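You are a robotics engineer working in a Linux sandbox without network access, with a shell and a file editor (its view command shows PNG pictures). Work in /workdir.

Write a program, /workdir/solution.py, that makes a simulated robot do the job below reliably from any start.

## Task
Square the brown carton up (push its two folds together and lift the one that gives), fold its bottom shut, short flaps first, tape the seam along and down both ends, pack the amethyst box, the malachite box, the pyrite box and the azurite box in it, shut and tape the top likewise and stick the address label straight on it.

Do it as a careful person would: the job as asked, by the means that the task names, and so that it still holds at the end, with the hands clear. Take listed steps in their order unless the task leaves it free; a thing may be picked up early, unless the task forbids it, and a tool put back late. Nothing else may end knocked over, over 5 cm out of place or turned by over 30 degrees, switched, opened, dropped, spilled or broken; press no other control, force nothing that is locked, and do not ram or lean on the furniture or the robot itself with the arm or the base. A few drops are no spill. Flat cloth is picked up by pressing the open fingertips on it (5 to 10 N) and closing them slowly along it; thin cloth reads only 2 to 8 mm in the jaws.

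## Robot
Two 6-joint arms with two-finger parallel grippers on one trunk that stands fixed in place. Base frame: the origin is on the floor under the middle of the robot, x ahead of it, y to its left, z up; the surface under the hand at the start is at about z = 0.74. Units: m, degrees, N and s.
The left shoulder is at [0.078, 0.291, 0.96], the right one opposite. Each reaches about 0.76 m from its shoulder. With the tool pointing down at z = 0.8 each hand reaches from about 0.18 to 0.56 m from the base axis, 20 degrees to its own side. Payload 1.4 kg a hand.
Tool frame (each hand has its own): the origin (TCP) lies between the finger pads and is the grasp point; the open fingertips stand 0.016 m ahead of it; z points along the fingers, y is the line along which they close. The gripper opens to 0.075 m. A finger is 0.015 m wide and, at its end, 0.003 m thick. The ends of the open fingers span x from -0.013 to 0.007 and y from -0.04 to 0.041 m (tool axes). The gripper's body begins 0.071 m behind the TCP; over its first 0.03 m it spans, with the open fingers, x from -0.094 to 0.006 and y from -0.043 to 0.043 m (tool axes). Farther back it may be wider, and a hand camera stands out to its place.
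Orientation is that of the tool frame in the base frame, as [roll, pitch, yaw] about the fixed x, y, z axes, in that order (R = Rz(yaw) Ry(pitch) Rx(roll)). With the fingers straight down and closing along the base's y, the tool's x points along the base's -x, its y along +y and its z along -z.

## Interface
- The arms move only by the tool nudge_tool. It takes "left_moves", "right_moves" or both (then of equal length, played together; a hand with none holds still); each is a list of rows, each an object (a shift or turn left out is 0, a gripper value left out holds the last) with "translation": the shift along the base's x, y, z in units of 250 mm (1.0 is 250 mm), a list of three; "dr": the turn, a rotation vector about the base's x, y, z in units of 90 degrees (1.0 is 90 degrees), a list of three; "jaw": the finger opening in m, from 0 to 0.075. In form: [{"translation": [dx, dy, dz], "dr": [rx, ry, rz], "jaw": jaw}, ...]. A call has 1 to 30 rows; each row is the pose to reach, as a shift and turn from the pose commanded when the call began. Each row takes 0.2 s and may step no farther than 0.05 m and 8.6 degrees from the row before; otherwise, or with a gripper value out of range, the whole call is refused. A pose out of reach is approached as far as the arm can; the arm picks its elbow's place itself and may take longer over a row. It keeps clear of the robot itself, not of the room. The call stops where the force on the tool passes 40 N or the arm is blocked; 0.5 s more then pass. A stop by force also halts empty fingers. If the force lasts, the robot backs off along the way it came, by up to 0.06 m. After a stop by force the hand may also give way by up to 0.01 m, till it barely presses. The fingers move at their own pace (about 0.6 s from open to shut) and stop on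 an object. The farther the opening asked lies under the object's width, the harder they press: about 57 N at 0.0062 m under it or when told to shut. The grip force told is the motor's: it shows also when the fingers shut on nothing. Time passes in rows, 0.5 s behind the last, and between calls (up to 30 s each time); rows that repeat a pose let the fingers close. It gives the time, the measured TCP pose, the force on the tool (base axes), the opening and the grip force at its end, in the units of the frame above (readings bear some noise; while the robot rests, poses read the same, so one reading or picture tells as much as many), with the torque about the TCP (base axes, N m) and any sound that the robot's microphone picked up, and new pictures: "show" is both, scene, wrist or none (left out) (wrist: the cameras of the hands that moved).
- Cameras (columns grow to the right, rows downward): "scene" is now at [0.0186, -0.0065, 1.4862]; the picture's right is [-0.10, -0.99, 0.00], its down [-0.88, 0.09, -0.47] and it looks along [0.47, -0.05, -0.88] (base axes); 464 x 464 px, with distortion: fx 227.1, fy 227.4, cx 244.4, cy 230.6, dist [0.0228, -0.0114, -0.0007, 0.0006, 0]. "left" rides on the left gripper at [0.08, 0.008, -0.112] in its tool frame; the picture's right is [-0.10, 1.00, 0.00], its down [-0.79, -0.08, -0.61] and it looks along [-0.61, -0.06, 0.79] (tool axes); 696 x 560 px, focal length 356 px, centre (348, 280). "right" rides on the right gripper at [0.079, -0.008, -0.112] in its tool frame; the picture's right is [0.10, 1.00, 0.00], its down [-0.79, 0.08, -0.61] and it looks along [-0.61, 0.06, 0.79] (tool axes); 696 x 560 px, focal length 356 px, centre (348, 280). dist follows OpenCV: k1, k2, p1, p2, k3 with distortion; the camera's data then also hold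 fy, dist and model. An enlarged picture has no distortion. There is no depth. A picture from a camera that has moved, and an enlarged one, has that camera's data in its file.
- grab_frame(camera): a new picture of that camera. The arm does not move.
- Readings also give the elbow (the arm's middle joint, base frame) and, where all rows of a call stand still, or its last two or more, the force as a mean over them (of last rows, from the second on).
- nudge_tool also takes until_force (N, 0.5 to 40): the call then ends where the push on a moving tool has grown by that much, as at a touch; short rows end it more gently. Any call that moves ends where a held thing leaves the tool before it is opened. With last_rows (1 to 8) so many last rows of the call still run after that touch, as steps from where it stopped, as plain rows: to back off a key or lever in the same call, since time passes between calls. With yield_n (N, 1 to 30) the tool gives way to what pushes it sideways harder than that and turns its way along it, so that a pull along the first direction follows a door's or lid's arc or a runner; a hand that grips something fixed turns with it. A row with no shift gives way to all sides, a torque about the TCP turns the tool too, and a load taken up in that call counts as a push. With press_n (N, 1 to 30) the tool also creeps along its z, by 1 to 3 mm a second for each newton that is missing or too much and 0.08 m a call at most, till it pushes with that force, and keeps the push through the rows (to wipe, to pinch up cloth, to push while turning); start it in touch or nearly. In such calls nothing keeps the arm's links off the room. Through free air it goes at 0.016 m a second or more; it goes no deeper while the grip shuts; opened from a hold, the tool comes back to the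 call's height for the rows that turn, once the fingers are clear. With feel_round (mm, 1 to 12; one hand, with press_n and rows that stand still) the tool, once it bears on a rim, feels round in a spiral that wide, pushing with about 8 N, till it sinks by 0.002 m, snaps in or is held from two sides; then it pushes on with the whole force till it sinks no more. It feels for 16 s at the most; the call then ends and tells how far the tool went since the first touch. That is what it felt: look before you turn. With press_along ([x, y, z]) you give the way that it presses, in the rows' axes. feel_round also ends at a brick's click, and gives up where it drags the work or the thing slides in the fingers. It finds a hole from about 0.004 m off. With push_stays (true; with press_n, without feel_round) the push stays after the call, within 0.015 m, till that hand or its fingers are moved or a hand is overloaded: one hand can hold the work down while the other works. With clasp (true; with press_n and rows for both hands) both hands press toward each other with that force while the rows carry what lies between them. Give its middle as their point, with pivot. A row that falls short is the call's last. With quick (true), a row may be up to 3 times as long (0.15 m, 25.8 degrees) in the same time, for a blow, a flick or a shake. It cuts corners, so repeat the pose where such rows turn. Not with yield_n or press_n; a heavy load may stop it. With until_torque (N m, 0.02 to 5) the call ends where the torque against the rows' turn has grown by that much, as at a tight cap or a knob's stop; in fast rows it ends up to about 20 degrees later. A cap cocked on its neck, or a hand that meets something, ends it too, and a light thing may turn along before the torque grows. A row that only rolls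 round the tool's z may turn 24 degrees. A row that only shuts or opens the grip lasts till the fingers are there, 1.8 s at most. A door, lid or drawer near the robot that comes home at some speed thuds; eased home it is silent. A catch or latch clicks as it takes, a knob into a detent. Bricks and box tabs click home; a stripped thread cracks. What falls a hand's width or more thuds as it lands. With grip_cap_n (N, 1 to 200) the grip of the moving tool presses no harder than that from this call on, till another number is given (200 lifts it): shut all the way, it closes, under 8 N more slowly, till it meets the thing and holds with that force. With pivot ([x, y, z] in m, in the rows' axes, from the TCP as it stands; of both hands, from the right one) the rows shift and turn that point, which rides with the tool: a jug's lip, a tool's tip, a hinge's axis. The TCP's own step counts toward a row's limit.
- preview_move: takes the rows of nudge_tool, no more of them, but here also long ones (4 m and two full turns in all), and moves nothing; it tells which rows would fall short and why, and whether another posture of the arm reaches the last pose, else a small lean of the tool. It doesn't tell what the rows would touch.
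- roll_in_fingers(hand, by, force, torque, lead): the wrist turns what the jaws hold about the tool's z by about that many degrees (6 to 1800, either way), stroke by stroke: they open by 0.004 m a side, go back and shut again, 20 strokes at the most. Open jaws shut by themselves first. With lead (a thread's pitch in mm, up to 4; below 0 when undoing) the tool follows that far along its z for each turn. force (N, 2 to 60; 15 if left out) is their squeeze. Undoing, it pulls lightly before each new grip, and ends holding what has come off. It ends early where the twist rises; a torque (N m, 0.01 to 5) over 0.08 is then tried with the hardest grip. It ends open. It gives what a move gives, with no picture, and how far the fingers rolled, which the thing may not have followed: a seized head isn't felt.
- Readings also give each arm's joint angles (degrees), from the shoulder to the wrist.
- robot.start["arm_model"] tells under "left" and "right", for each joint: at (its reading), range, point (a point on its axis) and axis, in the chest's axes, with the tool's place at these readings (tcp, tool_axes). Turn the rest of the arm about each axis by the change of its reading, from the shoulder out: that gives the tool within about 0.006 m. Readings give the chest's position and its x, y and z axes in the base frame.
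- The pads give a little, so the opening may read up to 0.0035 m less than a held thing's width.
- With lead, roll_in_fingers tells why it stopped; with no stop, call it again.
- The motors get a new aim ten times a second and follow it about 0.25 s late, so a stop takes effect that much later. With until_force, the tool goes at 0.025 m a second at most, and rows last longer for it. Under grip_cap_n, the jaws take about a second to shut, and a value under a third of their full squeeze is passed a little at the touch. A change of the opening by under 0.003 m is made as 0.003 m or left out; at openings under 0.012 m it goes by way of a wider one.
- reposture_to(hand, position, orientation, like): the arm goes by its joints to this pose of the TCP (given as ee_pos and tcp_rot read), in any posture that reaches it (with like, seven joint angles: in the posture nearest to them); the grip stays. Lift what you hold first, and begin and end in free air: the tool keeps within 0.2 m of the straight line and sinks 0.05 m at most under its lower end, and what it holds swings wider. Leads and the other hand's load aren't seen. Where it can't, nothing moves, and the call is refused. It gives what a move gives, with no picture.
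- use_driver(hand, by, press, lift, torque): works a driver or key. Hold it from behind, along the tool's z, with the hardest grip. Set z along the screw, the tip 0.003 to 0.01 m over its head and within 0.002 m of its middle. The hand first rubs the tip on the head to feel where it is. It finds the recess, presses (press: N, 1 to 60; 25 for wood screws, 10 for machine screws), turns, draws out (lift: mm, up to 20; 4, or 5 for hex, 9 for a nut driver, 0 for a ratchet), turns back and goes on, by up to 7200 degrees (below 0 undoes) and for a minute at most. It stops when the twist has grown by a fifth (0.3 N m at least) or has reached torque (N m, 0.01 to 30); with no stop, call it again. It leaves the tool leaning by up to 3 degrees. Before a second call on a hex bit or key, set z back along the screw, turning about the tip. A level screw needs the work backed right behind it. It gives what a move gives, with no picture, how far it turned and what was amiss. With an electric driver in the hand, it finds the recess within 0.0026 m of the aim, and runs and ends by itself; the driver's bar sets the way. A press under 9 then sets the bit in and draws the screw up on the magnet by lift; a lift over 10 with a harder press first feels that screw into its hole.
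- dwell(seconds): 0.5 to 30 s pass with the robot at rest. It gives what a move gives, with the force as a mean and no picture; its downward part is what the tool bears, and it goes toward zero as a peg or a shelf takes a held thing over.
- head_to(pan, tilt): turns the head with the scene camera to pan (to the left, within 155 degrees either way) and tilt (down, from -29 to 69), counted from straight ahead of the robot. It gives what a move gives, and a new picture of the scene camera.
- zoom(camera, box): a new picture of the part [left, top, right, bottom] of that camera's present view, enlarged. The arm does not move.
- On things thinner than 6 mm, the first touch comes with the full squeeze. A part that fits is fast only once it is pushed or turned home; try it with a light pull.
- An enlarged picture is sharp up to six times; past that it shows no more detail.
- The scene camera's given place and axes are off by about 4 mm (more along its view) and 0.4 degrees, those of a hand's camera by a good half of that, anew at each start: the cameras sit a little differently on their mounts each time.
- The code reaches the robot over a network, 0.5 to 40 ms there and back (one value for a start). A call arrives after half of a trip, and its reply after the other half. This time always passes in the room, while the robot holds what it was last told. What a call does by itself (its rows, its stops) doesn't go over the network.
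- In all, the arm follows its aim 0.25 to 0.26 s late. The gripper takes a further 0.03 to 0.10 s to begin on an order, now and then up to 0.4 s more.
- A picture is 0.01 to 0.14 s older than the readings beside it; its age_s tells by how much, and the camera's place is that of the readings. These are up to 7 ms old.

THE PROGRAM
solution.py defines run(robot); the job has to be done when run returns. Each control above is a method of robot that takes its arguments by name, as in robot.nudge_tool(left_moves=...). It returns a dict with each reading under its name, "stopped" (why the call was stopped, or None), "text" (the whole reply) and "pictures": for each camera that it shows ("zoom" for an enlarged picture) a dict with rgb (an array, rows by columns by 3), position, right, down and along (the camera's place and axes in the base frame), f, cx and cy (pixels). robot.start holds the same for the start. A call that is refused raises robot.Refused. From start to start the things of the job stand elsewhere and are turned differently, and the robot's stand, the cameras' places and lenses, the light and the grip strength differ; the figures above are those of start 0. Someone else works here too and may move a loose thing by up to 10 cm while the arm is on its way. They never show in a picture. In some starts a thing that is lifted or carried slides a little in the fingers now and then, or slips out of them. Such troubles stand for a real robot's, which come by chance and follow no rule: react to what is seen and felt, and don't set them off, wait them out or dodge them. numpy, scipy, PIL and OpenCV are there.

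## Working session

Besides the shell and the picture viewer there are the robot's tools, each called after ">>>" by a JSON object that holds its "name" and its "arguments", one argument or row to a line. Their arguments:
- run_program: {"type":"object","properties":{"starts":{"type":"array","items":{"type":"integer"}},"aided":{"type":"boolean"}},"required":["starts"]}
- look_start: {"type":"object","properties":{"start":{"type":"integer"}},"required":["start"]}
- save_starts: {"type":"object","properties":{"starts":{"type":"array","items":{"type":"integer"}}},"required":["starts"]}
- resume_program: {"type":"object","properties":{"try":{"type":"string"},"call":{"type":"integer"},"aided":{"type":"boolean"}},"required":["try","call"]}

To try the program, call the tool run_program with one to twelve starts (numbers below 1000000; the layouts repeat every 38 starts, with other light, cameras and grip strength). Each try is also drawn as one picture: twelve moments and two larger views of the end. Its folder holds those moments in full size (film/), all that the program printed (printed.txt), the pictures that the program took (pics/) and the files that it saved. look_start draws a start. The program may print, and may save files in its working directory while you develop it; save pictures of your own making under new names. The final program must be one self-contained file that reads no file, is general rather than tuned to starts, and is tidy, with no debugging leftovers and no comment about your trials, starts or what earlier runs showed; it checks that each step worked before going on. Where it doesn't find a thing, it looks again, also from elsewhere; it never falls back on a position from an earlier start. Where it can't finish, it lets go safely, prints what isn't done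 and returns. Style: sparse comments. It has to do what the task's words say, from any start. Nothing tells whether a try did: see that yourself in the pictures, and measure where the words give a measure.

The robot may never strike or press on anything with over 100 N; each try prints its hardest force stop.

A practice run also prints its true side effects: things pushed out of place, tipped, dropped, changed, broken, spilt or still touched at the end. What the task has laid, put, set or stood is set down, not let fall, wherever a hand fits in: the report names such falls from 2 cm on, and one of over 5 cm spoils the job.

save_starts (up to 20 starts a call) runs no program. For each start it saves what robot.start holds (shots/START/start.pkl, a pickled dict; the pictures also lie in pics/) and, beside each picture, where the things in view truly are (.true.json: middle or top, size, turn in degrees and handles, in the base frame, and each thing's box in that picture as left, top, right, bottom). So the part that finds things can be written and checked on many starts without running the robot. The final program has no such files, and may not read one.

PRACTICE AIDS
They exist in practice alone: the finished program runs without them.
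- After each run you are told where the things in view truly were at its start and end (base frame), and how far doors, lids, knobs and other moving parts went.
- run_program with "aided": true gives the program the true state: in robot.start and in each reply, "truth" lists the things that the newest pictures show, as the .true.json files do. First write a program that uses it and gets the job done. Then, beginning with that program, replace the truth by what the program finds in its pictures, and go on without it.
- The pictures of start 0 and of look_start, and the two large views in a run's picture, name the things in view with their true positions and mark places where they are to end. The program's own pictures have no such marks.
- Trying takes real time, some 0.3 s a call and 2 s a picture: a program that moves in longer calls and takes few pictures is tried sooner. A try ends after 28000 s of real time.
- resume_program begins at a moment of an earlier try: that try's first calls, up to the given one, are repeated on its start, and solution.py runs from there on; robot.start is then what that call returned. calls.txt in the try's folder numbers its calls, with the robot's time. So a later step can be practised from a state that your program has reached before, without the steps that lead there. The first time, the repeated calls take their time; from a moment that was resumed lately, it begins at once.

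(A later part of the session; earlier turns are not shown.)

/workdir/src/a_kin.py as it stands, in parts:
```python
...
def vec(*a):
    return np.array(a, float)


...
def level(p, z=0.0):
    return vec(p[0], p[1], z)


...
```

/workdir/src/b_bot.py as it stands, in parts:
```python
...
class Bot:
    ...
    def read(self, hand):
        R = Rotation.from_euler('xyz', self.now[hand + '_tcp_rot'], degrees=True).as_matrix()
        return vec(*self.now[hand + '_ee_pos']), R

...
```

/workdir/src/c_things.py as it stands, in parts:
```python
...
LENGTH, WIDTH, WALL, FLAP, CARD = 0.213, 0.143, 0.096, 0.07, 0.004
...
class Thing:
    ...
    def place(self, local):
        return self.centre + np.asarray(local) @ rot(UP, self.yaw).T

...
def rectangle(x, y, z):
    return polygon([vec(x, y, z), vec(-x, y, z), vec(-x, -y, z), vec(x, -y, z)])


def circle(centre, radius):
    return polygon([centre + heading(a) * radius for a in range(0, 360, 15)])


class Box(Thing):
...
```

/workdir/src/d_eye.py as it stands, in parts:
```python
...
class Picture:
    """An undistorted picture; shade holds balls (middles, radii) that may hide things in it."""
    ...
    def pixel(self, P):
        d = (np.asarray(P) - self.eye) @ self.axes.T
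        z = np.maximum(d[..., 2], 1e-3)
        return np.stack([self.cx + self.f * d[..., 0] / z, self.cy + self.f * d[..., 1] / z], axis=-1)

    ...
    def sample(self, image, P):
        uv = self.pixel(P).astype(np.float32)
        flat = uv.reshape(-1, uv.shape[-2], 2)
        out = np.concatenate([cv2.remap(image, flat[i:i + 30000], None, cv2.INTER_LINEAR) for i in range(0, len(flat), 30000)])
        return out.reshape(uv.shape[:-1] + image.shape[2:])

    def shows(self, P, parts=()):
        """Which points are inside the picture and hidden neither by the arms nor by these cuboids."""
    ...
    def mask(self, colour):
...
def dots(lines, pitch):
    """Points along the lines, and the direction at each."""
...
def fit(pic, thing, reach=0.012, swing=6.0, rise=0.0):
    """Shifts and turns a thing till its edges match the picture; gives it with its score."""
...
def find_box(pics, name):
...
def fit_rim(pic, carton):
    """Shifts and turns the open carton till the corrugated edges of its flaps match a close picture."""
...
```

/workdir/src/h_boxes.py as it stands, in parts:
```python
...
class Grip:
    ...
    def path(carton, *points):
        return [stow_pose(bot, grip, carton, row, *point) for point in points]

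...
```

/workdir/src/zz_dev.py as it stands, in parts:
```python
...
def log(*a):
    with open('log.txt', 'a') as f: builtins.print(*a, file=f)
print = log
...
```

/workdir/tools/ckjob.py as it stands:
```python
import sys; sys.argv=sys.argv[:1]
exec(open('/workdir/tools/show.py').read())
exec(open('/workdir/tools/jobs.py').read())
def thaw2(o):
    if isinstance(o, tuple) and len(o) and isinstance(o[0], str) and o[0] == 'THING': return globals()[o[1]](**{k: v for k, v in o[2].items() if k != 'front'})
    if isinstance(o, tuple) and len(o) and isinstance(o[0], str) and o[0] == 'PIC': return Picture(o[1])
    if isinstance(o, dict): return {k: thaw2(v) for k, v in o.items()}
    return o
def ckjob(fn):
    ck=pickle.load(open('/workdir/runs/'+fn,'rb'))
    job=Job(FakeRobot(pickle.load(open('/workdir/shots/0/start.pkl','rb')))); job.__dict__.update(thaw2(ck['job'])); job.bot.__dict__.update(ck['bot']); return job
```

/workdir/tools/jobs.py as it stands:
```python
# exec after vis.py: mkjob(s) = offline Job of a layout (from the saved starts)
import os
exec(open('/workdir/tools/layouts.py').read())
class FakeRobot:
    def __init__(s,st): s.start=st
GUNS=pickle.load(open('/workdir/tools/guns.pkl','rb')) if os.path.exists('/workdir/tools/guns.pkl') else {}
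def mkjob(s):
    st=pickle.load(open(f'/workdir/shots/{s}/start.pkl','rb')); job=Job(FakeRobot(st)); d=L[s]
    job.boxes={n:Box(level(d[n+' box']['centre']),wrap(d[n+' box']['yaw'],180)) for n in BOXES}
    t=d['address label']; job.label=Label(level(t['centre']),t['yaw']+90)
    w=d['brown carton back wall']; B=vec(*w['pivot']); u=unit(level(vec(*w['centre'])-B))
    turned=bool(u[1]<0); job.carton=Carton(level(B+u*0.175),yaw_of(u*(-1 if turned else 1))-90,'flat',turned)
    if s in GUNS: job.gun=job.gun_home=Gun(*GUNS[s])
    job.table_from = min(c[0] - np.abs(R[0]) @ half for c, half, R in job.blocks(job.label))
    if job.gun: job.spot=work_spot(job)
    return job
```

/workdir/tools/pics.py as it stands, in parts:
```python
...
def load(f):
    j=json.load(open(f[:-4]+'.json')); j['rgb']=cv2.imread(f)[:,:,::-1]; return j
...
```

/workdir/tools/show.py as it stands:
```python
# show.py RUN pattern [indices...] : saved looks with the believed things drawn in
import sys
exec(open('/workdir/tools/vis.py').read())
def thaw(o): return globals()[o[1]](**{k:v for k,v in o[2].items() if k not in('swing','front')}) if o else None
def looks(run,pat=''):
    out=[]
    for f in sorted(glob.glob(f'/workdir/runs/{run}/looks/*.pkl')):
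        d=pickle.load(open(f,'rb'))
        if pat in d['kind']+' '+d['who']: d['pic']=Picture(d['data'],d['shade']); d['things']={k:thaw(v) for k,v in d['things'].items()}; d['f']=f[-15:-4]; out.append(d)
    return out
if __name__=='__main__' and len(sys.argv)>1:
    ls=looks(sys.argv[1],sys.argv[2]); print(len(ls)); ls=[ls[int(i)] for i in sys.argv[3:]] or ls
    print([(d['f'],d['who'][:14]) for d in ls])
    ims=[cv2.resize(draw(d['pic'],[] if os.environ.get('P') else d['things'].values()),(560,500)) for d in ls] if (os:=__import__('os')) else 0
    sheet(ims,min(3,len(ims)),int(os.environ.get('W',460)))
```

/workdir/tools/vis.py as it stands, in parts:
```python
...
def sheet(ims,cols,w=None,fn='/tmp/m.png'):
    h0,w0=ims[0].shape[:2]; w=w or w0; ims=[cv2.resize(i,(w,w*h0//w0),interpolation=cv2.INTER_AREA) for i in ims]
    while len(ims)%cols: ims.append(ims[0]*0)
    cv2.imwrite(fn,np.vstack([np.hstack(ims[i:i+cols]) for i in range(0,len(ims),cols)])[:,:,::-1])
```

View /tmp/m.png

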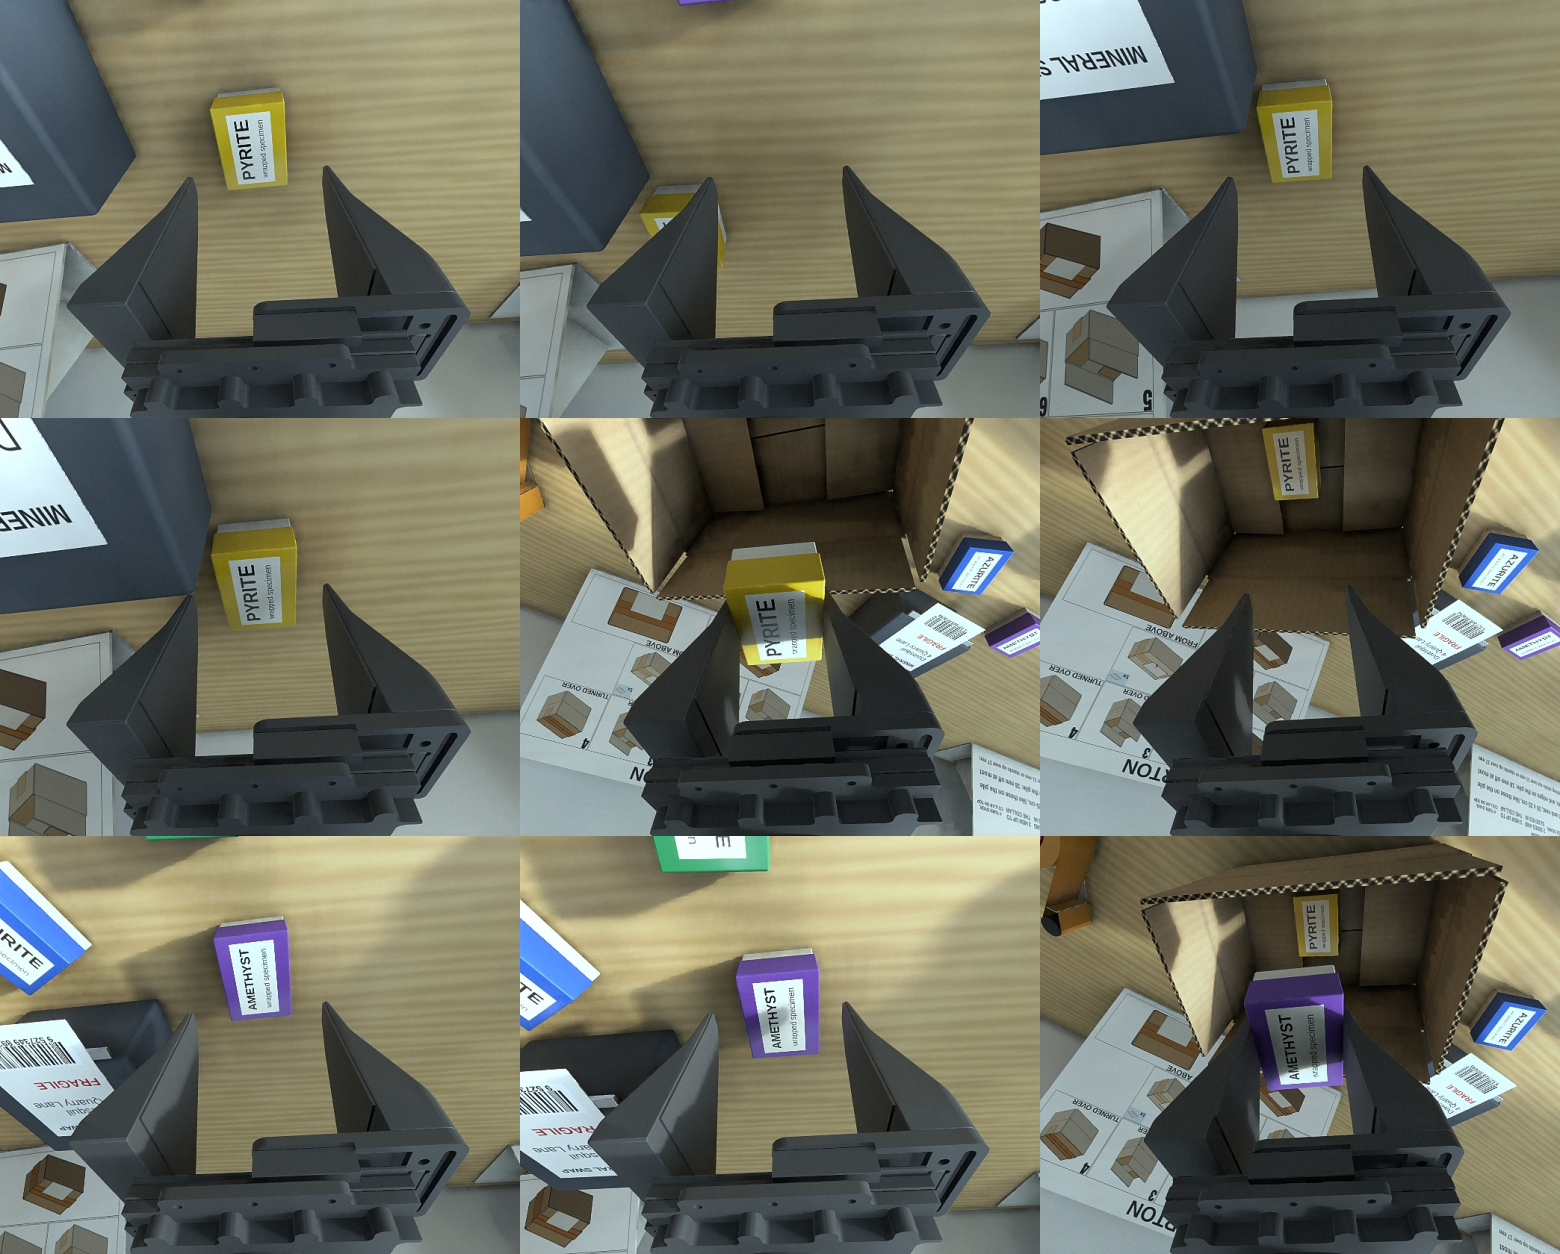

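```bash
cd /workdir && cat src/c_things.py | head -130; cat > /tmp/b.py <<'EOF'
import glob,re,numpy as np
st=[];tk=[];a1=[];a2=[];ins=[]
for f in sorted(glob.glob('/workdir/runs/*/log.txt')):
    if int(f.split('/')[-2].split('_')[0])<95: continue
    L=open(f).read().split('\n')
    for i,l in enumerate(L):
        m=re.match(r'   stow ([\d.]+) \[(.*)\] (-?\d+)',l)
        if m: st.append((float(m[1]),m[2],m[3],f.split('/')[-2]))
        m=re.match(r'   take .*\] ([\d.]+) \[',l)
        if m: tk.append(float(m[1]))
        m=re.match(r'   at \[.* (\d+)\]',l)
        if m: (a1 if L[i-1].startswith('   stow') else a2).append(int(m[1]))
print(len(st),sorted(st)[:14]); print(len(tk),sorted(tk)[:25]); print(np.unique(a1,return_counts=True)); print(np.unique(a2,return_counts=True))
EOF
python3 /tmp/b.py; cat > /tmp/b.py <<'EOF'
exec(open('/workdir/tools/ckjob.py').read())
ls=[d for d in looks('119_start182') if d['kind']=='left' and 'stow' in d['who']]
ims=[]
for d in ls[:3]:
    pic=d['pic']; im=np.clip(pic.rgb,0,255).astype('u1').copy(); c=d['things']['carton']
    seen,score=fit_rim(pic,c)
    points = dots(rectangle(WIDTH / 2, LENGTH / 2, c.hinge + FLAP - 0.002), 0.008)[0]
    ok=pic.shows(c.place(points))
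    for k,col in ((c,(255,0,0)),(seen,(0,255,255))):
        for (u,v),o in zip(pic.pixel(k.place(points)),ok): cv2.circle(im,(int(u),int(v)),3 if o else 1,col,-1)
    ims.append(im)
sheet(ims,3,560)
EOF
python3 /tmp/b.py
```

```text
# ------------------------------------------------------------------ things

LENGTH, WIDTH, WALL, FLAP, CARD = 0.213, 0.143, 0.096, 0.07, 0.004
BOX = vec(0.062, 0.046, 0.034)
LABEL, LABEL_Z = vec(0.114, 0.076, 0.001), 0.815
ROLL, ROLLER, HANDLE = vec(0.037, 0.0075, 0), vec(0.142, -0.051, 0), vec(-0.093, -0.017, 0)
ROLLER_RADIUS = 0.0115
PLATE = [vec(x, y, -0.028) for x, y in ((-0.039, 0.022), (0.064, 0.024), (0.143, -0.046), (0.137, -0.056), (0.094, -0.046), (-0.037, -0.036))]
# How the tape gun can lie: its roll, its pitch and the height of its middle.
RESTING = {'flat': (0, 0, 0.769), 'flipped': (180, 4.5, 0.767), 'roller up': (-90, 20.7, 0.789), 'roller down': (90, 6.7, 0.786)}
LIES = {**RESTING, 'rising': (-103, 20.7, 0.794), 'tipping right': (-40, 16.5, 0.79), 'tipping left': (40, 5, 0.788)}
NEAR, RIGHT, FAR, LEFT = range(4)
UNFOLDED, TUCKED, AJAR, SHUT = (0, 0, 0, 0), (0, 98, 0, 98), (45, 98, 45, 98), (90, 90, 90, 90)


@dataclass(frozen=True, eq=False)
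class Thing:
    """Something that lies on the table; parts() are cuboids about its middle, x along its yaw."""
    centre: np.ndarray
    yaw: float

    @property
    def ahead(self):
        return heading(self.yaw)

    @property
    def right(self):
        return heading(self.yaw - 90)

    def place(self, local):
        return self.centre + np.asarray(local) @ rot(UP, self.yaw).T

    def blocks(self):
        return [(self.place(c), half, rot(UP, self.yaw) @ R) for c, half, R in self.bulk()]

    def bulk(self):
        return self.parts()

    def marks(self):
        return []

    def solids(self):
        return self.parts()

    def differs(self, other, shift, turn):
        return apart(self.centre, other.centre) > shift or abs(wrap(self.yaw - other.yaw)) > turn


def polygon(corners):
    return list(zip(corners, corners[1:] + corners[:1]))


def rectangle(x, y, z):
    return polygon([vec(x, y, z), vec(-x, y, z), vec(-x, -y, z), vec(x, -y, z)])


def circle(centre, radius):
    return polygon([centre + heading(a) * radius for a in range(0, 360, 15)])


class Box(Thing):
    def parts(self):
        return [block(UP * (TABLE + BOX[2] / 2), BOX, 0)]

    def marks(self):
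        return rectangle(0.026, 0.0145, TABLE + BOX[2])


class Label(Thing):
    """The label on its feeder; it overhangs at its back end."""

    def parts(self):
        return [block(UP * LABEL_Z, LABEL, 0)]

    def bulk(self):
        return self.parts() + [block((0.026, 0, TABLE + 0.0375), (0.118, 0.12, 0.075), 0)]


@dataclass(frozen=True, eq=False)
class Gun(Thing):
    """The tape gun. In its own axes x leads from the handle to the roller, and z away from its steel plate."""
    lie: str = 'flat'

    @property
    def tilt(self):
        return rot(EY, -LIES[self.lie][1]) @ rot(EX, LIES[self.lie][0])

    @property
    def axes(self):
        return rot(UP, self.yaw) @ self.tilt

    def local(self, point):
        return point @ self.tilt.T + UP * LIES[self.lie][2]

    def at(self, point=np.zeros(3), up=0.0):
        return self.place(self.local(point)) + UP * up

    def tilted(self, *blocks):
        return [(self.local(centre), half, self.tilt @ R) for centre, half, R in blocks]

    def parts(self):
        return self.tilted(block(HANDLE, (0.12, 0.022, 0.026), 0))

    def marks(self):
        lines = circle(ROLL + UP * 0.025, 0.055) + circle(ROLL + UP * 0.026, 0.036)
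        if self.lie != 'flat':
            lines += circle(ROLL - UP * 0.025, 0.055) + polygon(PLATE)
            lines += [(ROLLER + heading(a) * ROLLER_RADIUS + UP * z, ROLLER + heading(a + 60) * ROLLER_RADIUS + UP * z)
                      for a in range(0, 360, 60) for z in (-0.025, 0.025)]
        return [(self.local(p), self.local(q)) for p, q in lines]

    def solids(self):
        roll = [block(ROLL, (0.1, 0.042, 0.049), a) for a in (0, 45, 90, 135)]
        plate = block((0.015, -0.008, -0.027), (0.1, 0.056, 0.002), 0), block((0.09, -0.02, -0.027), (0.1, 0.022, 0.002), -36)
        return self.parts() + (self.tilted(*roll, *plate) if self.lie != 'flat' else [])

    def bulk(self):
        roll = [block(ROLL, (0.112, 0.047, 0.058), a) for a in (0, 45, 90, 135)]
        plate = [block((0.015, -0.008, -0.027), (0.135, 0.08, 0.026), 0)] * (self.lie != 'flat')
        return self.parts() + self.tilted(*roll, block((0.125, -0.025, 0), (0.08, 0.08, 0.058), 0), *plate)


@dataclass(frozen=True, eq=False)
class Carton(Thing):
    """Flat or lying, its open ends point along its yaw; standing, its long walls face that way.

    turned: its bottom is the far or lower end. skew: how far it is out of square. flaps: the angles of the upper ones.
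    """
170 [(0.36, '22 -1 -5', '4', '119_start182'), (0.45, '-3 -2 5', '-1', '096_start11'), (0.45, '-7 -18 14', '-5', '119_start153'), (0.45, '-8 -16 12', '-4', '119_start153'), (0.46, '-10 -12 9', '-1', '108_start35'), (0.46, '-12 -12 8', '-1', '108_start35'), (0.46, '-7 -11 9', '-5', '109_start56'), (0.46, '-7 -11 9', '-5', '109_start56'), (0.47, '-2 -6 6', '-1', '096_start11'), (0.47, '-2 -7 6', '-2', '096_start11'), (0.47, '-7 -7 8', '-4', '109_start56'), (0.47, '-7 2 9', '2', '119_start157'), (0.47, '-7 4 5', '3', '109_start44'), (0.47, '-8 -7 9', '-4', '109_start56')]
345 [0.15, 0.37, 0.37, 0.39, 0.4, 0.42, 0.42, 0.6, 0.6, 0.61, 0.61, 0.63, 0.67, 0.69, 0.7, 0.7, 0.71, 0.72, 0.73, 0.73, 0.73, 0.74, 0.74, 0.74, 0.74]
(array([785, 786, 787, 788, 789, 790, 791, 792, 793, 794, 795, 796, 797,
       798, 799, 802, 803, 804, 805, 806, 862]), array([ 1,  2,  6, 24, 31, 33, 22, 19,  9,  7,  3,  4,  1,  1,  1,  1,  1,
        1,  1,  1,  1]))
(array([774, 775, 776, 777, 778, 779, 780, 781, 782, 783, 784, 785, 786,
       787, 788, 789, 790, 791, 792, 793, 795, 800]), array([ 1,  2,  1,  7,  6,  8, 10, 12, 22, 15, 15, 22, 11, 10,  6,  6,  3,
        3,  1,  1,  2,  1]))
```

View /tmp/m.png

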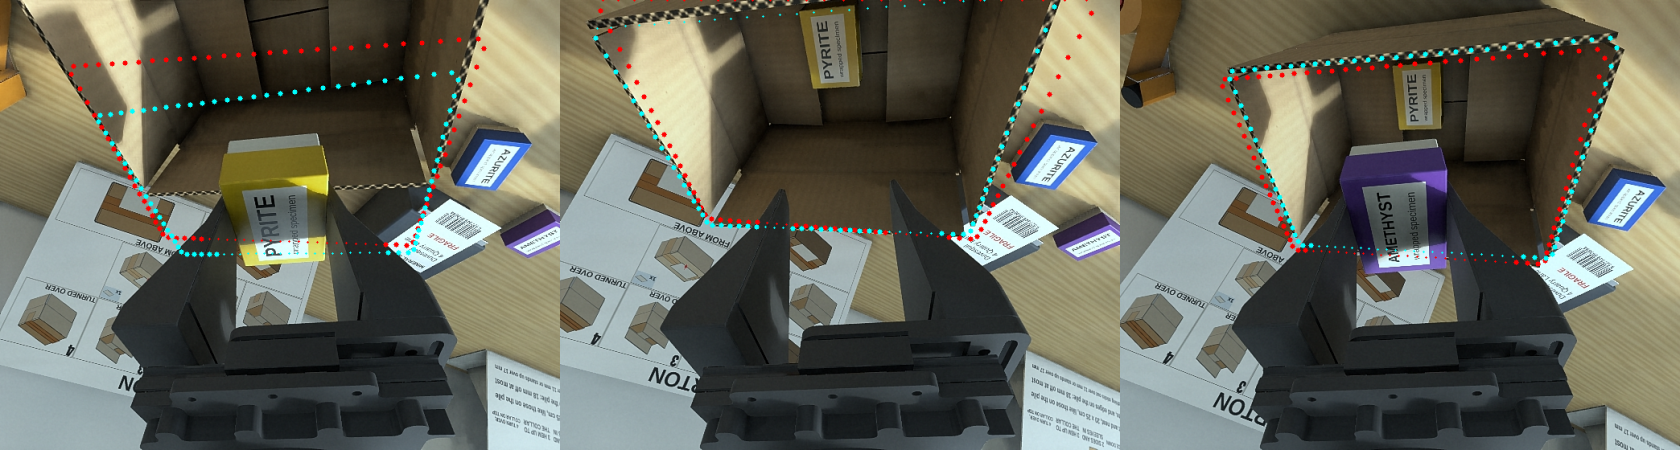

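```bash
cd /workdir && sed -n 124,175p runs/119_start182/log.txt | cut -c1-200; cat src/g_flaps.py; sed -n 130,193p src/c_things.py
```

```text
== 12 fold_long_flaps t=1013.0
  1021 see rated<hover<take_by_ends<s up[347 -111] y4 s0 sc0.42 err[-1 1] C[346 -104 790] y95 t90 W92 B90/90/?/? T64/98/-1/-1
  1029 see rated<slide<straighten<fol up[353 -109] y19 s0 sc0.43 err[-1 2] C[352 -103 790] y109 t90 W92 B90/90/?/? T64/98/-1/-1
   pinch 1.3 [(1.0, 35, 1), (-1.0, 40, 1)]
  1034 see rated<hover<fold_long_flap up[354 -109] y19 s0 sc0.45 err[-0 2] C[352 -103 790] y109 t90 W92 B90/90/?/? T64/98/-1/-1
  1077 see rated<fold_long_flaps up[352 -114] y11 s0 sc0.36 err  y101 t90 W87 B90/?/90/? T64/?/0/?
  1077 see rated<fold_long_flaps up[353 -113] y12 s0 sc0.38 err  y101 t90 W87 B90/?/90/? T64/?/0/?
   rim 0 0.122
   rim 2 0.104
  TROUBLE: a long flap still stands up
  1085 see rated<recognise<recover up[353 -113] y12 s0 sc0.35 err  y101 t90 W87 B90/?/90/? T64/?/0/?
  1085 see rated<recognise<recover up[344 -113] y12 s0 sc0.37 err  y101 t90 W87 B90/?/90/? T64/?/0/?
  1085 see rated<recognise<recover up[348 -112] y13 s0 sc0.41 err  y101 t90 W87 B90/?/90/? T64/?/0/?
  1095 see rated<hover<take_by_ends<s up[353 -113] y12 s0 sc0.35 err[-3 3] C[354 -107 790] y101 t90 W87 B90/90/?/? T64/98/0/?
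  1095 see rated<hover<take_by_ends<s up[354 -114] y13 s0 sc0.39 err[-2 1] C[354 -107 790] y101 t90 W87 B90/90/?/? T64/98/0/?
  1104 see rated<slide<straighten<fol up[351 -109] y17 s0 sc0.36 err[-4 2] C[352 -103 790] y105 t90 W87 B90/90/?/? T64/98/0/2
  1104 see rated<slide<straighten<fol up[464 -58] y4 s0 sc0.38 err[109 53] C[352 -103 790] y105 t90 W87 B90/90/?/? T64/98/0/2
  1109 see rated<hover<take_by_ends<s up[462 -58] y4 s0 sc0.33 err[107 54] C[352 -103 790] y105 t90 W87 B90/?/?/90 T64/98/?/2
  1109 see rated<hover<take_by_ends<s up[465 -58] y3 s0 sc0.35 err[110 53] C[352 -103 790] y105 t90 W87 B90/?/?/90 T64/98/?/2
  1119 see rated<slide<straighten<fol up[366 -122] y4 s0 sc0.27 err[56 8] C[308 -122 790] y86 t90 W87 B90/90/?/90 T64/98/?/2
  1119 see rated<slide<straighten<fol up[311 -129] y-1 s0 sc0.38 err[1 1] C[308 -122 790] y86 t90 W87 B90/90/?/90 T64/98/?/2
  1124 see rated<hover<take_by_ends<s up[309 -129] y-1 s0 sc0.32 err[-1 1] C[308 -122 790] y86 t90 W87 B90/90/?/? T64/98/0/2
  1124 see rated<hover<take_by_ends<s up[309 -126] y-2 s0 sc0.36 err[-1 4] C[308 -122 790] y86 t90 W87 B90/90/?/? T64/98/0/2
  1134 see rated<slide<straighten<fol up[346 -109] y18 s0 sc0.36 err[-5 2] C[349 -103 790] y107 t90 W87 B90/90/?/? T64/98/0/2
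  1134 see rated<slide<straighten<fol up[348 -109] y19 s0 sc0.39 err[-3 2] C[349 -103 790] y107 t90 W87 B90/90/?/? T64/98/0/2
   pinch 0.4 [(1.0, 35, 1), (-1.0, 35, 1)]
  1134 see rated<fold_long_flaps up[346 -108] y17 s0 sc0.36 err[-5 3] C[349 -103 790] y107 t90 W87 B90/90/?/? T64/98/0/2
  1134 see rated<fold_long_flaps up[461 -58] y5 s0 sc0.39 err[111 53] C[349 -103 790] y107 t90 W87 B90/90/?/? T64/98/0/2
   rim 0 0.01
   rim 2 0.005
  1134 see rated<fold_long_flaps up[462 -58] y4 s0 sc0.36 err[111 53] C[349 -103 790] y107 t90 W87 B90/90/?/? T64/98/0/2
  1134 see rated<fold_long_flaps up[463 -58] y4 s0 sc0.39 err[112 53] C[349 -103 790] y107 t90 W87 B90/90/?/? T64/98/0/2
== 13 tape_end t=1133.8
  1144 see rated<hover<take_by_ends<s up[461 -58] y5 s0 sc0.35 err[110 53] C[349 -103 790] y107 t90 W87 B90/?/?/90 T64/98/?/2
  1144 see rated<hover<take_by_ends<s up[461 -58] y5 s0 sc0.38 err[111 53] C[349 -103 790] y107 t90 W87 B90/?/?/90 T64/98/?/2
  1154 see rated<slide<straighten<tap up[325 -109] y-1 s0 sc0.30 err[53 2] C[270 -103 790] y88 t90 W87 B90/90/?/? T64/98/?/2
  1154 see rated<slide<straighten<tap up[268 -109] y1 s0 sc0.41 err[-5 3] C[270 -103 790] y88 t90 W87 B90/90/?/? T64/98/?/2
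  1158 see rated<hover<take_by_ends<s up[268 -108] y1 s0 sc0.39 err[-4 4] C[270 -103 790] y88 t90 W87 B90/90/?/? T64/98/0/2
  1158 see rated<hover<take_by_ends<s up[268 -109] y1 s0 sc0.43 err[-5 3] C[270 -103 790] y88 t90 W87 B90/90/?/? T64/98/0/2
  1169 see rated<slide<straighten<tap up[345 -108] y-0 s0 sc0.35 err[-2 3] C[344 -103 790] y88 t90 W87 B90/90/?/? T64/97/?/2
  1169 see rated<slide<straighten<tap up[346 -109] y-0 s0 sc0.37 err[-1 3] C[344 -103 790] y88 t90 W87 B90/90/?/? T64/97/?/2
   gun 0.78 [7 -17 3] -4
  1193 see rated<press_flaps<stroke<t up[344 -109] y-0 s0 sc0.35 err[-3 3] C[344 -103 790] y88 t90 W87 B90/?/90/90 T64/?/0/2
  1193 see rated<press_flaps<stroke<t up[349 -109] y2 s0 sc0.37 err[2 3] C[344 -103 790] y88 t90 W87 B90/?/90/90 T64/?/0/2
  1206 see rated<press_flaps<stroke<t up[344 -108] y2 s0 sc0.34 err[1 0] C[341 -100 790] y89 t90 W? B?/90/90/90 T?/145/-2/2
  1206 see rated<press_flaps<stroke<t up[346 -107] y3 s0 sc0.38 err[2 1] C[341 -100 790] y89 t90 W? B?/90/90/90 T?/145/-2/2
  TROUBLE: the roller does not meet the carton
  1246 see rated<recognise<recover up[338 -105] y2 s0 sc0.36 err  y91 t90 W87 B90/?/?/? T64/?/-2/?
  1246 see rated<recognise<recover up[339 -105] y4 s0 sc0.39 err  y91 t90 W87 B90/?/?/? T64/?/-2/?
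  1246 see rated<recognise<recover up[340 -105] y4 s0 sc0.39 err  y91 t90 W87 B90/?/?/? T64/?/-2/?
   gun 0.79 [9 -14 2] -4
  1271 see rated<press_flaps<stroke<t up[341 -107] y4 s0 sc0.36 err[-0 1] C[338 -100 790] y91 t90 W87 B90/?/90/90 T64/?/-2/2


# ------------------------------------------------------------------- flaps

def short_flaps(bot, carton, angle, force):
    """The inner fingertip of each open hand on its short flap."""
    goal, reach = {}, np.interp(angle, (30, 80), (0.056, 0.046))
    for h in HANDS:
        s = SIDE[h]
        inward = carton.right * s
        way, push = inward * sin(angle) + UP * cos(angle), inward * cos(angle) - UP * sin(angle)
        R = down(carton.yaw, 14, -s * np.interp(angle, (30, 110), (24, 4)))
        goal[h] = bot.pose(h, carton.at(-s * LENGTH / 2, -0.022, -0.004) + way * reach - push * 0.006, R, 0.075,
                           vec(-0.003, -s * 0.039, 0.013), push * force)
    return goal


def fold_short_flaps(job):
    """Folds both in and nips each to its wall for a while, which sets the crease so far that they stay down."""
    bot = job.bot
    straighten(job)
    job.hover(lambda: short_flaps(bot, job.carton, -25, 0), 0.03)
    carton = job.carton
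    job.expect(replace(carton, flaps=TUCKED))

    def nip(depth, jaw, force):
        return {h: bot.pose(h, carton.at(-SIDE[h] * 0.102, -0.022, -depth), down(carton.yaw, 14, -4 * SIDE[h]), jaw, force=-UP * force)
                for h in HANDS}
    bot.go(short_flaps(bot, carton, -20, 0))
    bot.settle(*HANDS)
    bot.go(*[short_flaps(bot, carton, a, f) for a, f in ((-5, 0), (5, 2), (20, 3.5), (40, 4), (60, 4.5), (80, 4.5), (100, 4), (125, 4))], step=0.01)
    for jaw in (0.055, 0.03, 0.014):
        bot.go(nip(0.036, jaw, 2), hold=2, grip_cap_n=12)
    bot.wait(12)
    bot.go(nip(0.03, 0.075, 1), hold=3)
    bot.go(*[short_flaps(bot, carton, a, 0) for a in (110, 90, 70)], step=0.008)
    bot.go({h: bot.shifted(h, UP * 0.06) for h in HANDS})
    job.park()
    pic = job.see_carton()
    if any(flap_stands(pic, job.carton, k) for k in (LEFT, RIGHT)):
        raise Trouble('a short flap is not down')


@dataclass(frozen=True)
class Pinch:
    """A hand's hold on the side edge of a long flap: near is 1 for the near flap, -1 for the far one.

    slant: how steeply the fingers come down along the upright flap. flip: which of them is inside.
    """
    hand: str
    near: int
    slant: float
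    flip: int

    def pose(self, bot, carton, angle, back=0.0, jaw=None, lead=0.0):
        """lead rolls the hand farther than the flap."""
        s, inward = SIDE[self.hand], carton.ahead * self.near
        way, led = (inward * sin(a) + UP * cos(a) for a in (angle, angle + lead))
        R = frame(carton.right * s * cos(self.slant) - led * sin(self.slant), np.cross(led, carton.right) * self.flip)
        return bot.pose(self.hand, carton.at(-s * 0.084, -self.near * WIDTH / 2) + way * 0.05 - R[:, 2] * back, R, jaw)

    def margin(self, bot, carton, blocks):
        goals = [{self.hand: self.pose(bot, carton, angle, back, jaw, lead)}
                 for angle, back, jaw, lead in ((0, 0.05, 0.05, 10), (0, 0, 0.05, 10), (45, 0.05, 0.02, 0), (78, 0, 0, 8))]
        reach = least_room(*goals)
        return reach if reach < 0 else min(reach, 1000 * gap(*bot.sweep(*goals), blocks))


def best_pinches(job, carton):
    """A pinch for each hand, and the least margin of the two."""
    blocks, plans = job.blocks(job.carton) + [TABLE_TOP], []
    for near in (1, -1):
        rated = [max(((pinch.margin(job.bot, carton, blocks) - pinch.slant / 30, pinch) for pinch in
                      (Pinch(h, near * s, slant, flip) for slant in range(0, 51, 5) for flip in (1, -1))), key=lambda r: r[0])
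                 for h, s in SIDE.items()]
        plans.append((min(margin for margin, _ in rated), [pinch for _, pinch in rated]))
    return max(plans, key=lambda plan: plan[0])


def fold_long_flaps(job):
    """Rolls them in with the wrists and holds them, which leaves them half shut."""
    bot = job.bot
    margin, pinches = best_pinches(job, job.carton)
    if margin < 4:
        straighten(job, max(range(-20, 21, 5), key=lambda yaw: best_pinches(job, replace(job.carton, centre=job.spot, yaw=yaw))[0]), 3)
        margin, pinches = best_pinches(job, job.carton)
    print('   pinch', round(margin, 1), [(p.near, p.slant, p.flip) for p in pinches])

    def standing(pic):
        return [pinch for pinch in pinches if flap_stands(pic, job.carton, NEAR if pinch.near > 0 else FAR)]

    def goal(*where, **how):
        return {pinch.hand: pinch.pose(bot, job.carton, *where, **how) for pinch in pinches}
    pinches = standing(job.see_carton()) if job.attempt else pinches
    if pinches:
        job.hover(lambda: goal(0, 0.05, 0.05, 10), 0)
        bot.go(goal(0, 0.035, lead=10))
        bot.settle(*goal(0))
        bot.go(goal(0, lead=10), step=0.01)
        bot.settle(*goal(0))
        job.expect(replace(job.carton, flaps=AJAR))
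        bot.go(goal(0, jaw=0.0015, lead=10), hold=6, grip_cap_n=200)
        for angle in (10, 30, 50, 65, 78):
            bot.go(goal(angle - 5, lead=8), goal(angle, lead=8), step=0.008, turn=4)
        bot.wait(15)
        bot.go(goal(65), goal(55), goal(45), step=0.008, turn=4)
        bot.go(goal(45, jaw=0.02), hold=3)
        bot.go(goal(45, 0.05), step=0.012)
        job.park()
    if standing(job.see_carton(flaps=AJAR)):
        raise Trouble('a long flap still stands up')
    """
    stance: str = 'flat'
    turned: bool = False
    skew: float = 0.0
    flaps: tuple = UNFOLDED

    @property
    def hinge(self):
        return {'bottom up': 0.907, 'upright': 0.839}[self.stance]

    @property
    def is_open(self):
        return self.stance == 'upright' and self.flaps == UNFOLDED

    @property
    def is_shut(self):
        return self.flaps[NEAR] > 45

    @property
    def middle(self):
        return level(self.centre, TABLE + (CARD + WIDTH * cos(self.skew)) / 2 if self.stance == 'lying' else self.hinge - 0.0485)

    def at(self, right=0.0, ahead=0.0, up=0.0):
        """A point counted from the middle between the hinges of the upper long flaps."""
        return self.place((ahead, -right, self.hinge + up))

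    def parts(self):
        if self.stance == 'flat':
            return [block(UP * (TABLE + 0.0055), (WALL + 2 * FLAP, 0.353, 0.011), 0)]
        axis, across = (EX, -UP) if self.stance == 'lying' else (UP, EX)
        across = (across * cos(self.skew) + EY * sin(self.skew)) * WIDTH / 2
        corners = [UP * self.middle[2] + across * a + EY * b * LENGTH / 2 for a, b in ((-1, 1), (-1, -1), (1, -1), (1, 1))]
        return tube(corners, axis, self.flaps, SHUT if self.stance == 'upright' else UNFOLDED)

    def marks(self):
        if self.stance != 'flat':
            return []
        y, z = -0.035 if self.turned else 0.035, TABLE + 0.011
        return [(vec(x * 0.05, y + d, z), vec(x * 0.114, y + d, z)) for x in (1, -1) for d in (0.003, -0.003)]

    def bulk(self):
        corners = np.array([c + R @ (half * s) for c, half, R in self.parts() for s in CORNERS])
        low, high = corners.min(axis=0), corners.max(axis=0)
        return [block((low + high) / 2, high - low, 0)]


CORNERS = np.array(list(itertools.product((1.0, -1.0), repeat=3)))


def tube(corners, axis, upper, lower):
    """The four walls between these corners, each followed by its two flaps at the given angles."""
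    parts = []
    for k in range(4):
        p, q = corners[k], corners[(k + 1) % 4]
        along, middle, half = unit(q - p), (p + q) / 2, np.linalg.norm(q - p) / 2
        inward = np.cross(axis, along)
        inward = inward * np.sign(inward @ (np.mean(corners, axis=0) - middle))
        reach = 0.0485 if k % 2 == 0 else 0.0445
        parts.append((middle, vec(half, CARD / 2, WALL / 2), np.column_stack([along, inward, axis])))
        for out, angle in ((axis, upper[k]), (-axis, lower[k])):
            way = out * cos(angle) + inward * sin(angle)
            parts.append((middle + out * reach + way * FLAP / 2, vec(half - 0.003, CARD / 2, FLAP / 2),
                          np.column_stack([along, np.cross(way, along), way])))
    return parts
```

```bash
cd /workdir && cat > /tmp/b.py <<'EOF'
exec(open('/workdir/tools/ckjob.py').read())
ls=[d for d in looks('119_start171') if float(d['f'][:7])<260]
print([(i,d['f'],d['kind'],d['who'][:22]) for i,d in enumerate(ls)][:30])
ims=[]
sel=[d for d in ls if 'views' in d['who']]
for d in [sel[0],sel[3],sel[6],sel[7],sel[14],sel[-3]]:
    pic=d['pic']; im=np.clip(pic.rgb,0,255).astype('u1').copy()
    m=pic.mask('pyrite'); im2=im.copy(); im2[m]=(255,0,255)
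    print(d['f'],find_box([pic],'pyrite'))
    ims.append(cv2.resize(im,(500,500))); ims.append(cv2.resize(im2,(500,500)))
sheet(ims,4,400)
EOF
python3 /tmp/b.py
```

```text
[(0, '00005.2_000', 'scene', 'views<search<look_roun'), (1, '00005.2_001', 'scene', 'views<search<look_roun'), (2, '00005.2_002', 'scene', 'views<search<look_roun'), (3, '00005.2_003', 'scene', 'views<search<look_roun'), (4, '00005.2_004', 'scene', 'views<search<look_roun'), (5, '00005.2_005', 'scene', 'views<search<look_roun'), (6, '00005.2_006', 'scene', 'find<look_round<survey'), (7, '00005.2_007', 'scene', 'survey'), (8, '00013.1_008', 'scene', 'calibrate'), (9, '00014.8_009', 'scene', 'calibrate'), (10, '00016.5_010', 'scene', 'calibrate'), (11, '00032.4_011', 'scene', 'plan_move<clear_boxes<'), (12, '00039.7_012', 'left', 'come_over_box<take_box'), (13, '00042.8_013', 'left', 'take_box<clear_boxes<c'), (14, '00063.8_014', 'scene', 'views<search<look_roun'), (15, '00063.8_015', 'scene', 'views<search<look_roun'), (16, '00063.8_016', 'scene', 'views<search<look_roun'), (17, '00065.5_017', 'scene', 'views<search<look_roun'), (18, '00065.5_018', 'scene', 'views<search<look_roun'), (19, '00065.5_019', 'scene', 'views<search<look_roun'), (20, '00065.5_020', 'scene', 'views<search<look_roun'), (21, '00067.2_021', 'scene', 'views<search<look_roun'), (22, '00067.2_022', 'scene', 'views<search<look_roun'), (23, '00067.2_023', 'scene', 'views<search<look_roun'), (24, '00067.2_024', 'scene', 'views<search<look_roun'), (25, '00073.5_025', 'right', 'views<search<look_roun'), (26, '00080.5_026', 'right', 'views<search<look_roun'), (27, '00088.6_027', 'left', 'views<search<look_roun'), (28, '00097.3_028', 'scene', 'views<search<look_roun'), (29, '00097.3_029', 'scene', 'views<search<look_roun')]
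00005.2_000 Box(centre=array([0.3525, 0.0351, 0.    ]), yaw=np.float64(-81.04014047293106))
00005.2_003 None
00063.8_014 None
00063.8_015 None
00067.2_022 None
00232.6_092 None
```

View /tmp/m.png

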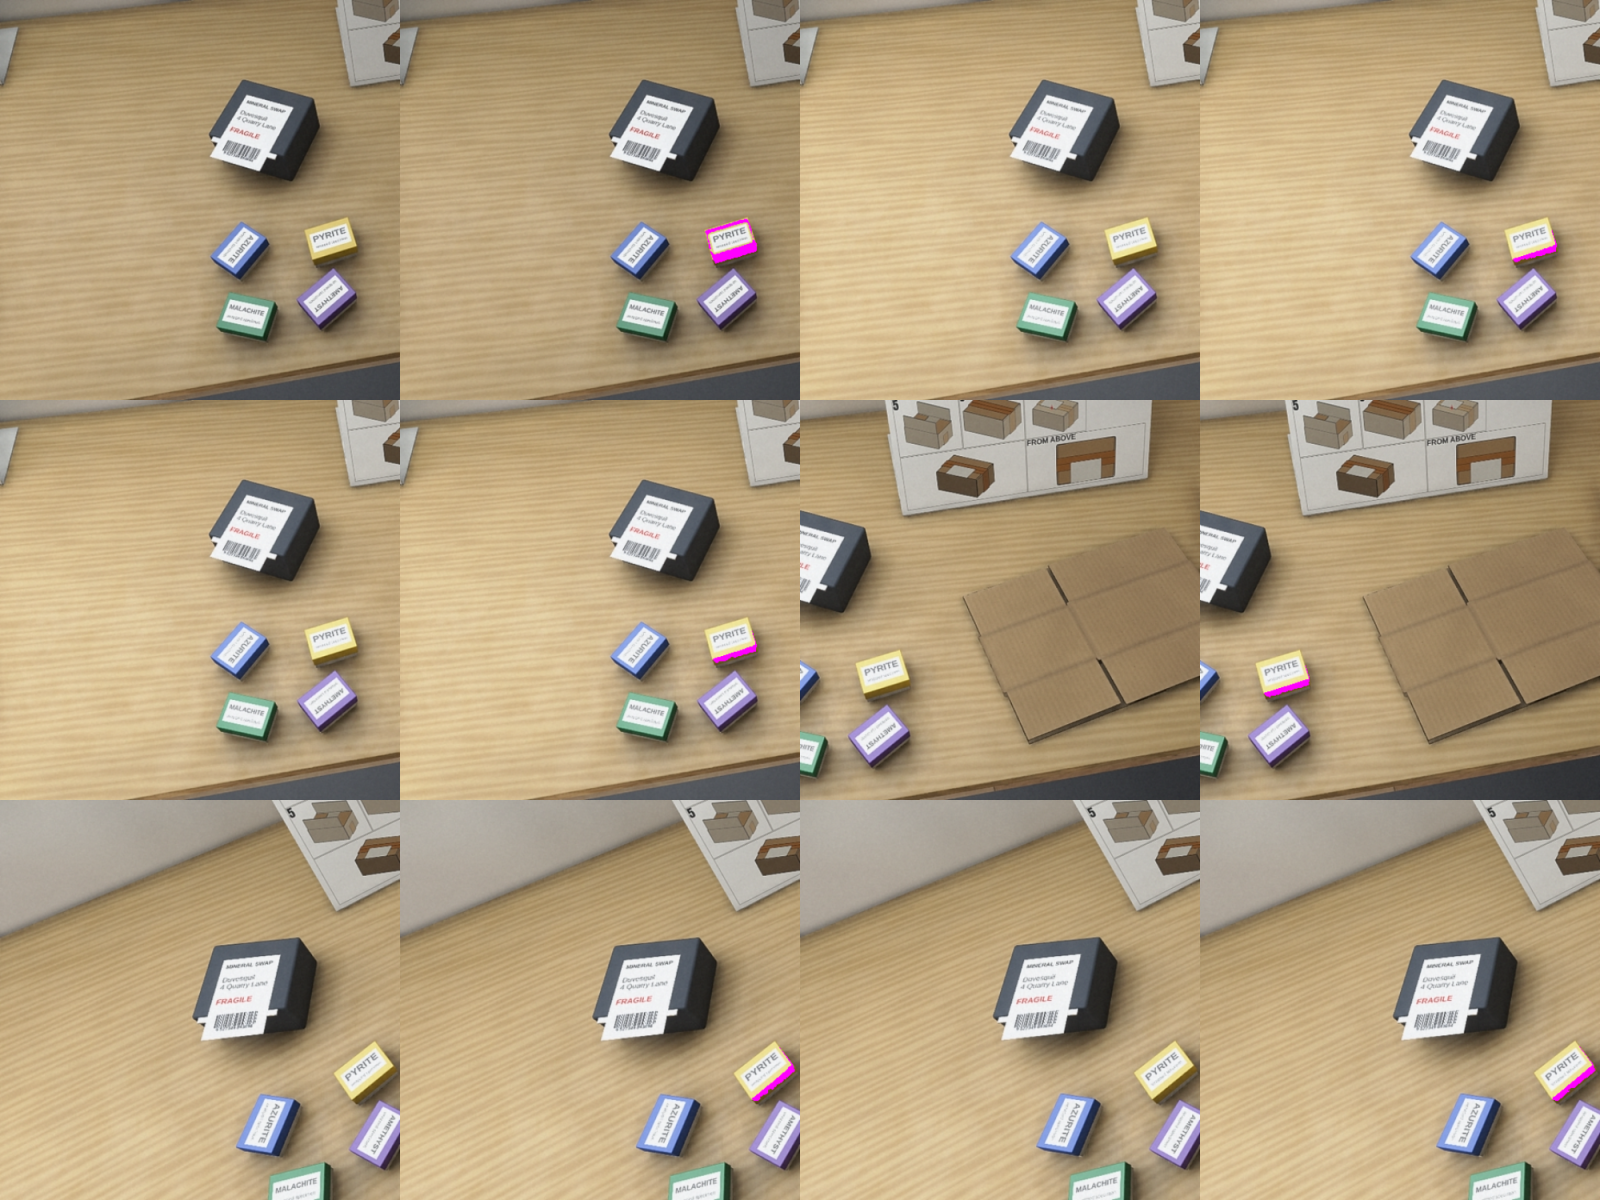

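```bash
cd /workdir && ls runs | wc -l && du -sh runs && cat > /tmp/b.py <<'EOF'
exec(open('/workdir/tools/ckjob.py').read())
import os
rows=[]
for run in sorted(os.listdir('/workdir/runs')):
    if int(run[:3])<96 or not os.path.isdir(f'/workdir/runs/{run}/looks'): continue
    fs=sorted(glob.glob(f'/workdir/runs/{run}/looks/*.pkl'))
    n=0
    for f in fs:
        d=pickle.load(open(f,'rb'))
        if d['kind']!='scene' or 'views' not in d['who']: continue
        t=[t for t in d['now'].get('truth') or [] if t['name']=='pyrite box']
        if not t or abs(t[0]['centre'][2]-0.757)>0.002: continue
        pic=Picture(d['data'],d['shade']); b=Box(level(t[0]['centre']),t[0]['yaw'])
        if not pic.shows(b.place([vec(x,y,0.774) for x in(-.05,.05) for y in(-.05,.05)])).all(): continue
        b,s=fit(pic,b,0.016,4)
        if s<0.5: continue
        ring=b.place(dots(rectangle(0.0285,0.0188,0.774),0.004)[0]); ring=ring[np.abs((ring-b.centre)@b.right)>0.018]
        r,y=np.median(pic.sample(pic.red,ring)),np.median(pic.sample(pic.yellow,ring))
        wood=(pic.red>0.04)&(pic.red<0.4)&(pic.yellow>0.25)&(pic.yellow<0.62)&(pic.light>-0.5)
        q=(pic.yellow-2*pic.red)[wood]
        rows.append((run,f[-15:-4],r,y,y-2*r,s,np.percentile(q,99),np.percentile(q,99.7),find_box([pic],'pyrite') is not None)); n+=1
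        if n>=4: break
pickle.dump(rows,open('/tmp/rows.pkl','wb'))
print(len(rows))
for r in sorted(rows,key=lambda r:r[4])[:25]: print(r[0],r[1],np.round(r[2:8],2),r[8])
print('wood'); 
for r in sorted(rows,key=lambda r:-r[6])[:12]: print(r[0],r[1],np.round(r[2:8],2),r[8])
EOF
time python3 /tmp/b.py
```

```text
257
17G	runs
266
119_start171 00005.2_000 [0.15 0.56 0.27 0.73 0.03 0.23] True
119_start171 00005.2_003 [0.11 0.49 0.27 0.73 0.03 0.24] False
119_start171 00005.2_001 [0.11 0.5  0.27 0.75 0.04 0.26] False
119_start171 00005.2_004 [0.08 0.46 0.29 0.74 0.04 0.27] False
105_start24 00005.7_000 [0.15 0.61 0.31 0.72 0.13 0.24] True
096_start9 00005.4_000 [0.14 0.6  0.32 0.76 0.02 0.25] True
108_start9 00005.4_000 [0.14 0.6  0.33 0.74 0.02 0.25] True
096_start9 00005.4_001 [0.11 0.55 0.33 0.75 0.04 0.3 ] True
108_start9 00005.4_001 [0.11 0.55 0.33 0.74 0.04 0.3 ] True
096_start9 00005.4_004 [0.09 0.51 0.33 0.74 0.03 0.31] True
108_start9 00005.4_004 [0.09 0.51 0.33 0.73 0.04 0.31] True
096_start9 00005.4_003 [0.1  0.54 0.34 0.75 0.03 0.3 ] True
105_start24 00005.7_003 [0.14 0.62 0.34 0.71 0.26 0.29] True
108_start9 00005.4_003 [0.1  0.54 0.34 0.73 0.03 0.29] True
105_start11 00005.0_000 [0.16 0.67 0.36 0.77 0.02 0.13] True
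096_start11 00005.0_000 [0.15 0.68 0.37 0.77 0.02 0.13] True
096_start11 00005.0_003 [0.15 0.68 0.37 0.77 0.03 0.13] True
105_start11 00005.0_003 [0.15 0.68 0.37 0.78 0.03 0.14] True
109_start62 00005.5_000 [0.16 0.7  0.38 0.73 0.01 0.1 ] True
102_start6 00713.1_022 [0.16 0.71 0.38 0.72 0.03 0.15] True
101_start6 00620.8_015 [0.17 0.71 0.38 0.72 0.02 0.13] True
102_start6 00648.0_010 [0.16 0.7  0.38 0.72 0.03 0.14] True
102_start6 00677.9_016 [0.16 0.71 0.38 0.73 0.03 0.14] True
109_start62 00049.3_011 [0.14 0.67 0.38 0.73 0.02 0.15] True
109_start62 00005.5_003 [0.14 0.67 0.39 0.72 0.02 0.15] True
wood
109_start53 00005.5_003 [0.02 0.78 0.74 0.77 0.32 0.33] True
109_start53 00005.5_000 [0.16 0.75 0.44 0.76 0.28 0.29] True
109_start53 00005.5_004 [-0.01  0.74  0.77  0.8   0.28  0.31] True
109_start68 00005.3_004 [-0.08  1.08  1.24  0.79  0.28  0.29] True
109_start68 00058.1_014 [-0.08  1.08  1.24  0.79  0.28  0.29] True
109_start68 00005.3_001 [-0.08  1.07  1.24  0.78  0.28  0.29] True
109_start68 00137.4_023 [-0.01  0.86  0.88  0.74  0.27  0.29] False
109_start53 00005.5_001 [0.05 0.77 0.67 0.79 0.26 0.3 ] True
105_start24 00086.3_016 [-0.01  0.73  0.75  0.75  0.26  0.26] True
105_start24 00005.7_003 [0.14 0.62 0.34 0.71 0.26 0.29] True
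108_start19 00005.1_003 [0.01 1.17 1.16 0.79 0.23 0.25] True
096_start19 00005.1_003 [0.01 1.17 1.16 0.79 0.23 0.25] True
real	0m36.462s
user	0m32.298s
sys	0m2.107s
```

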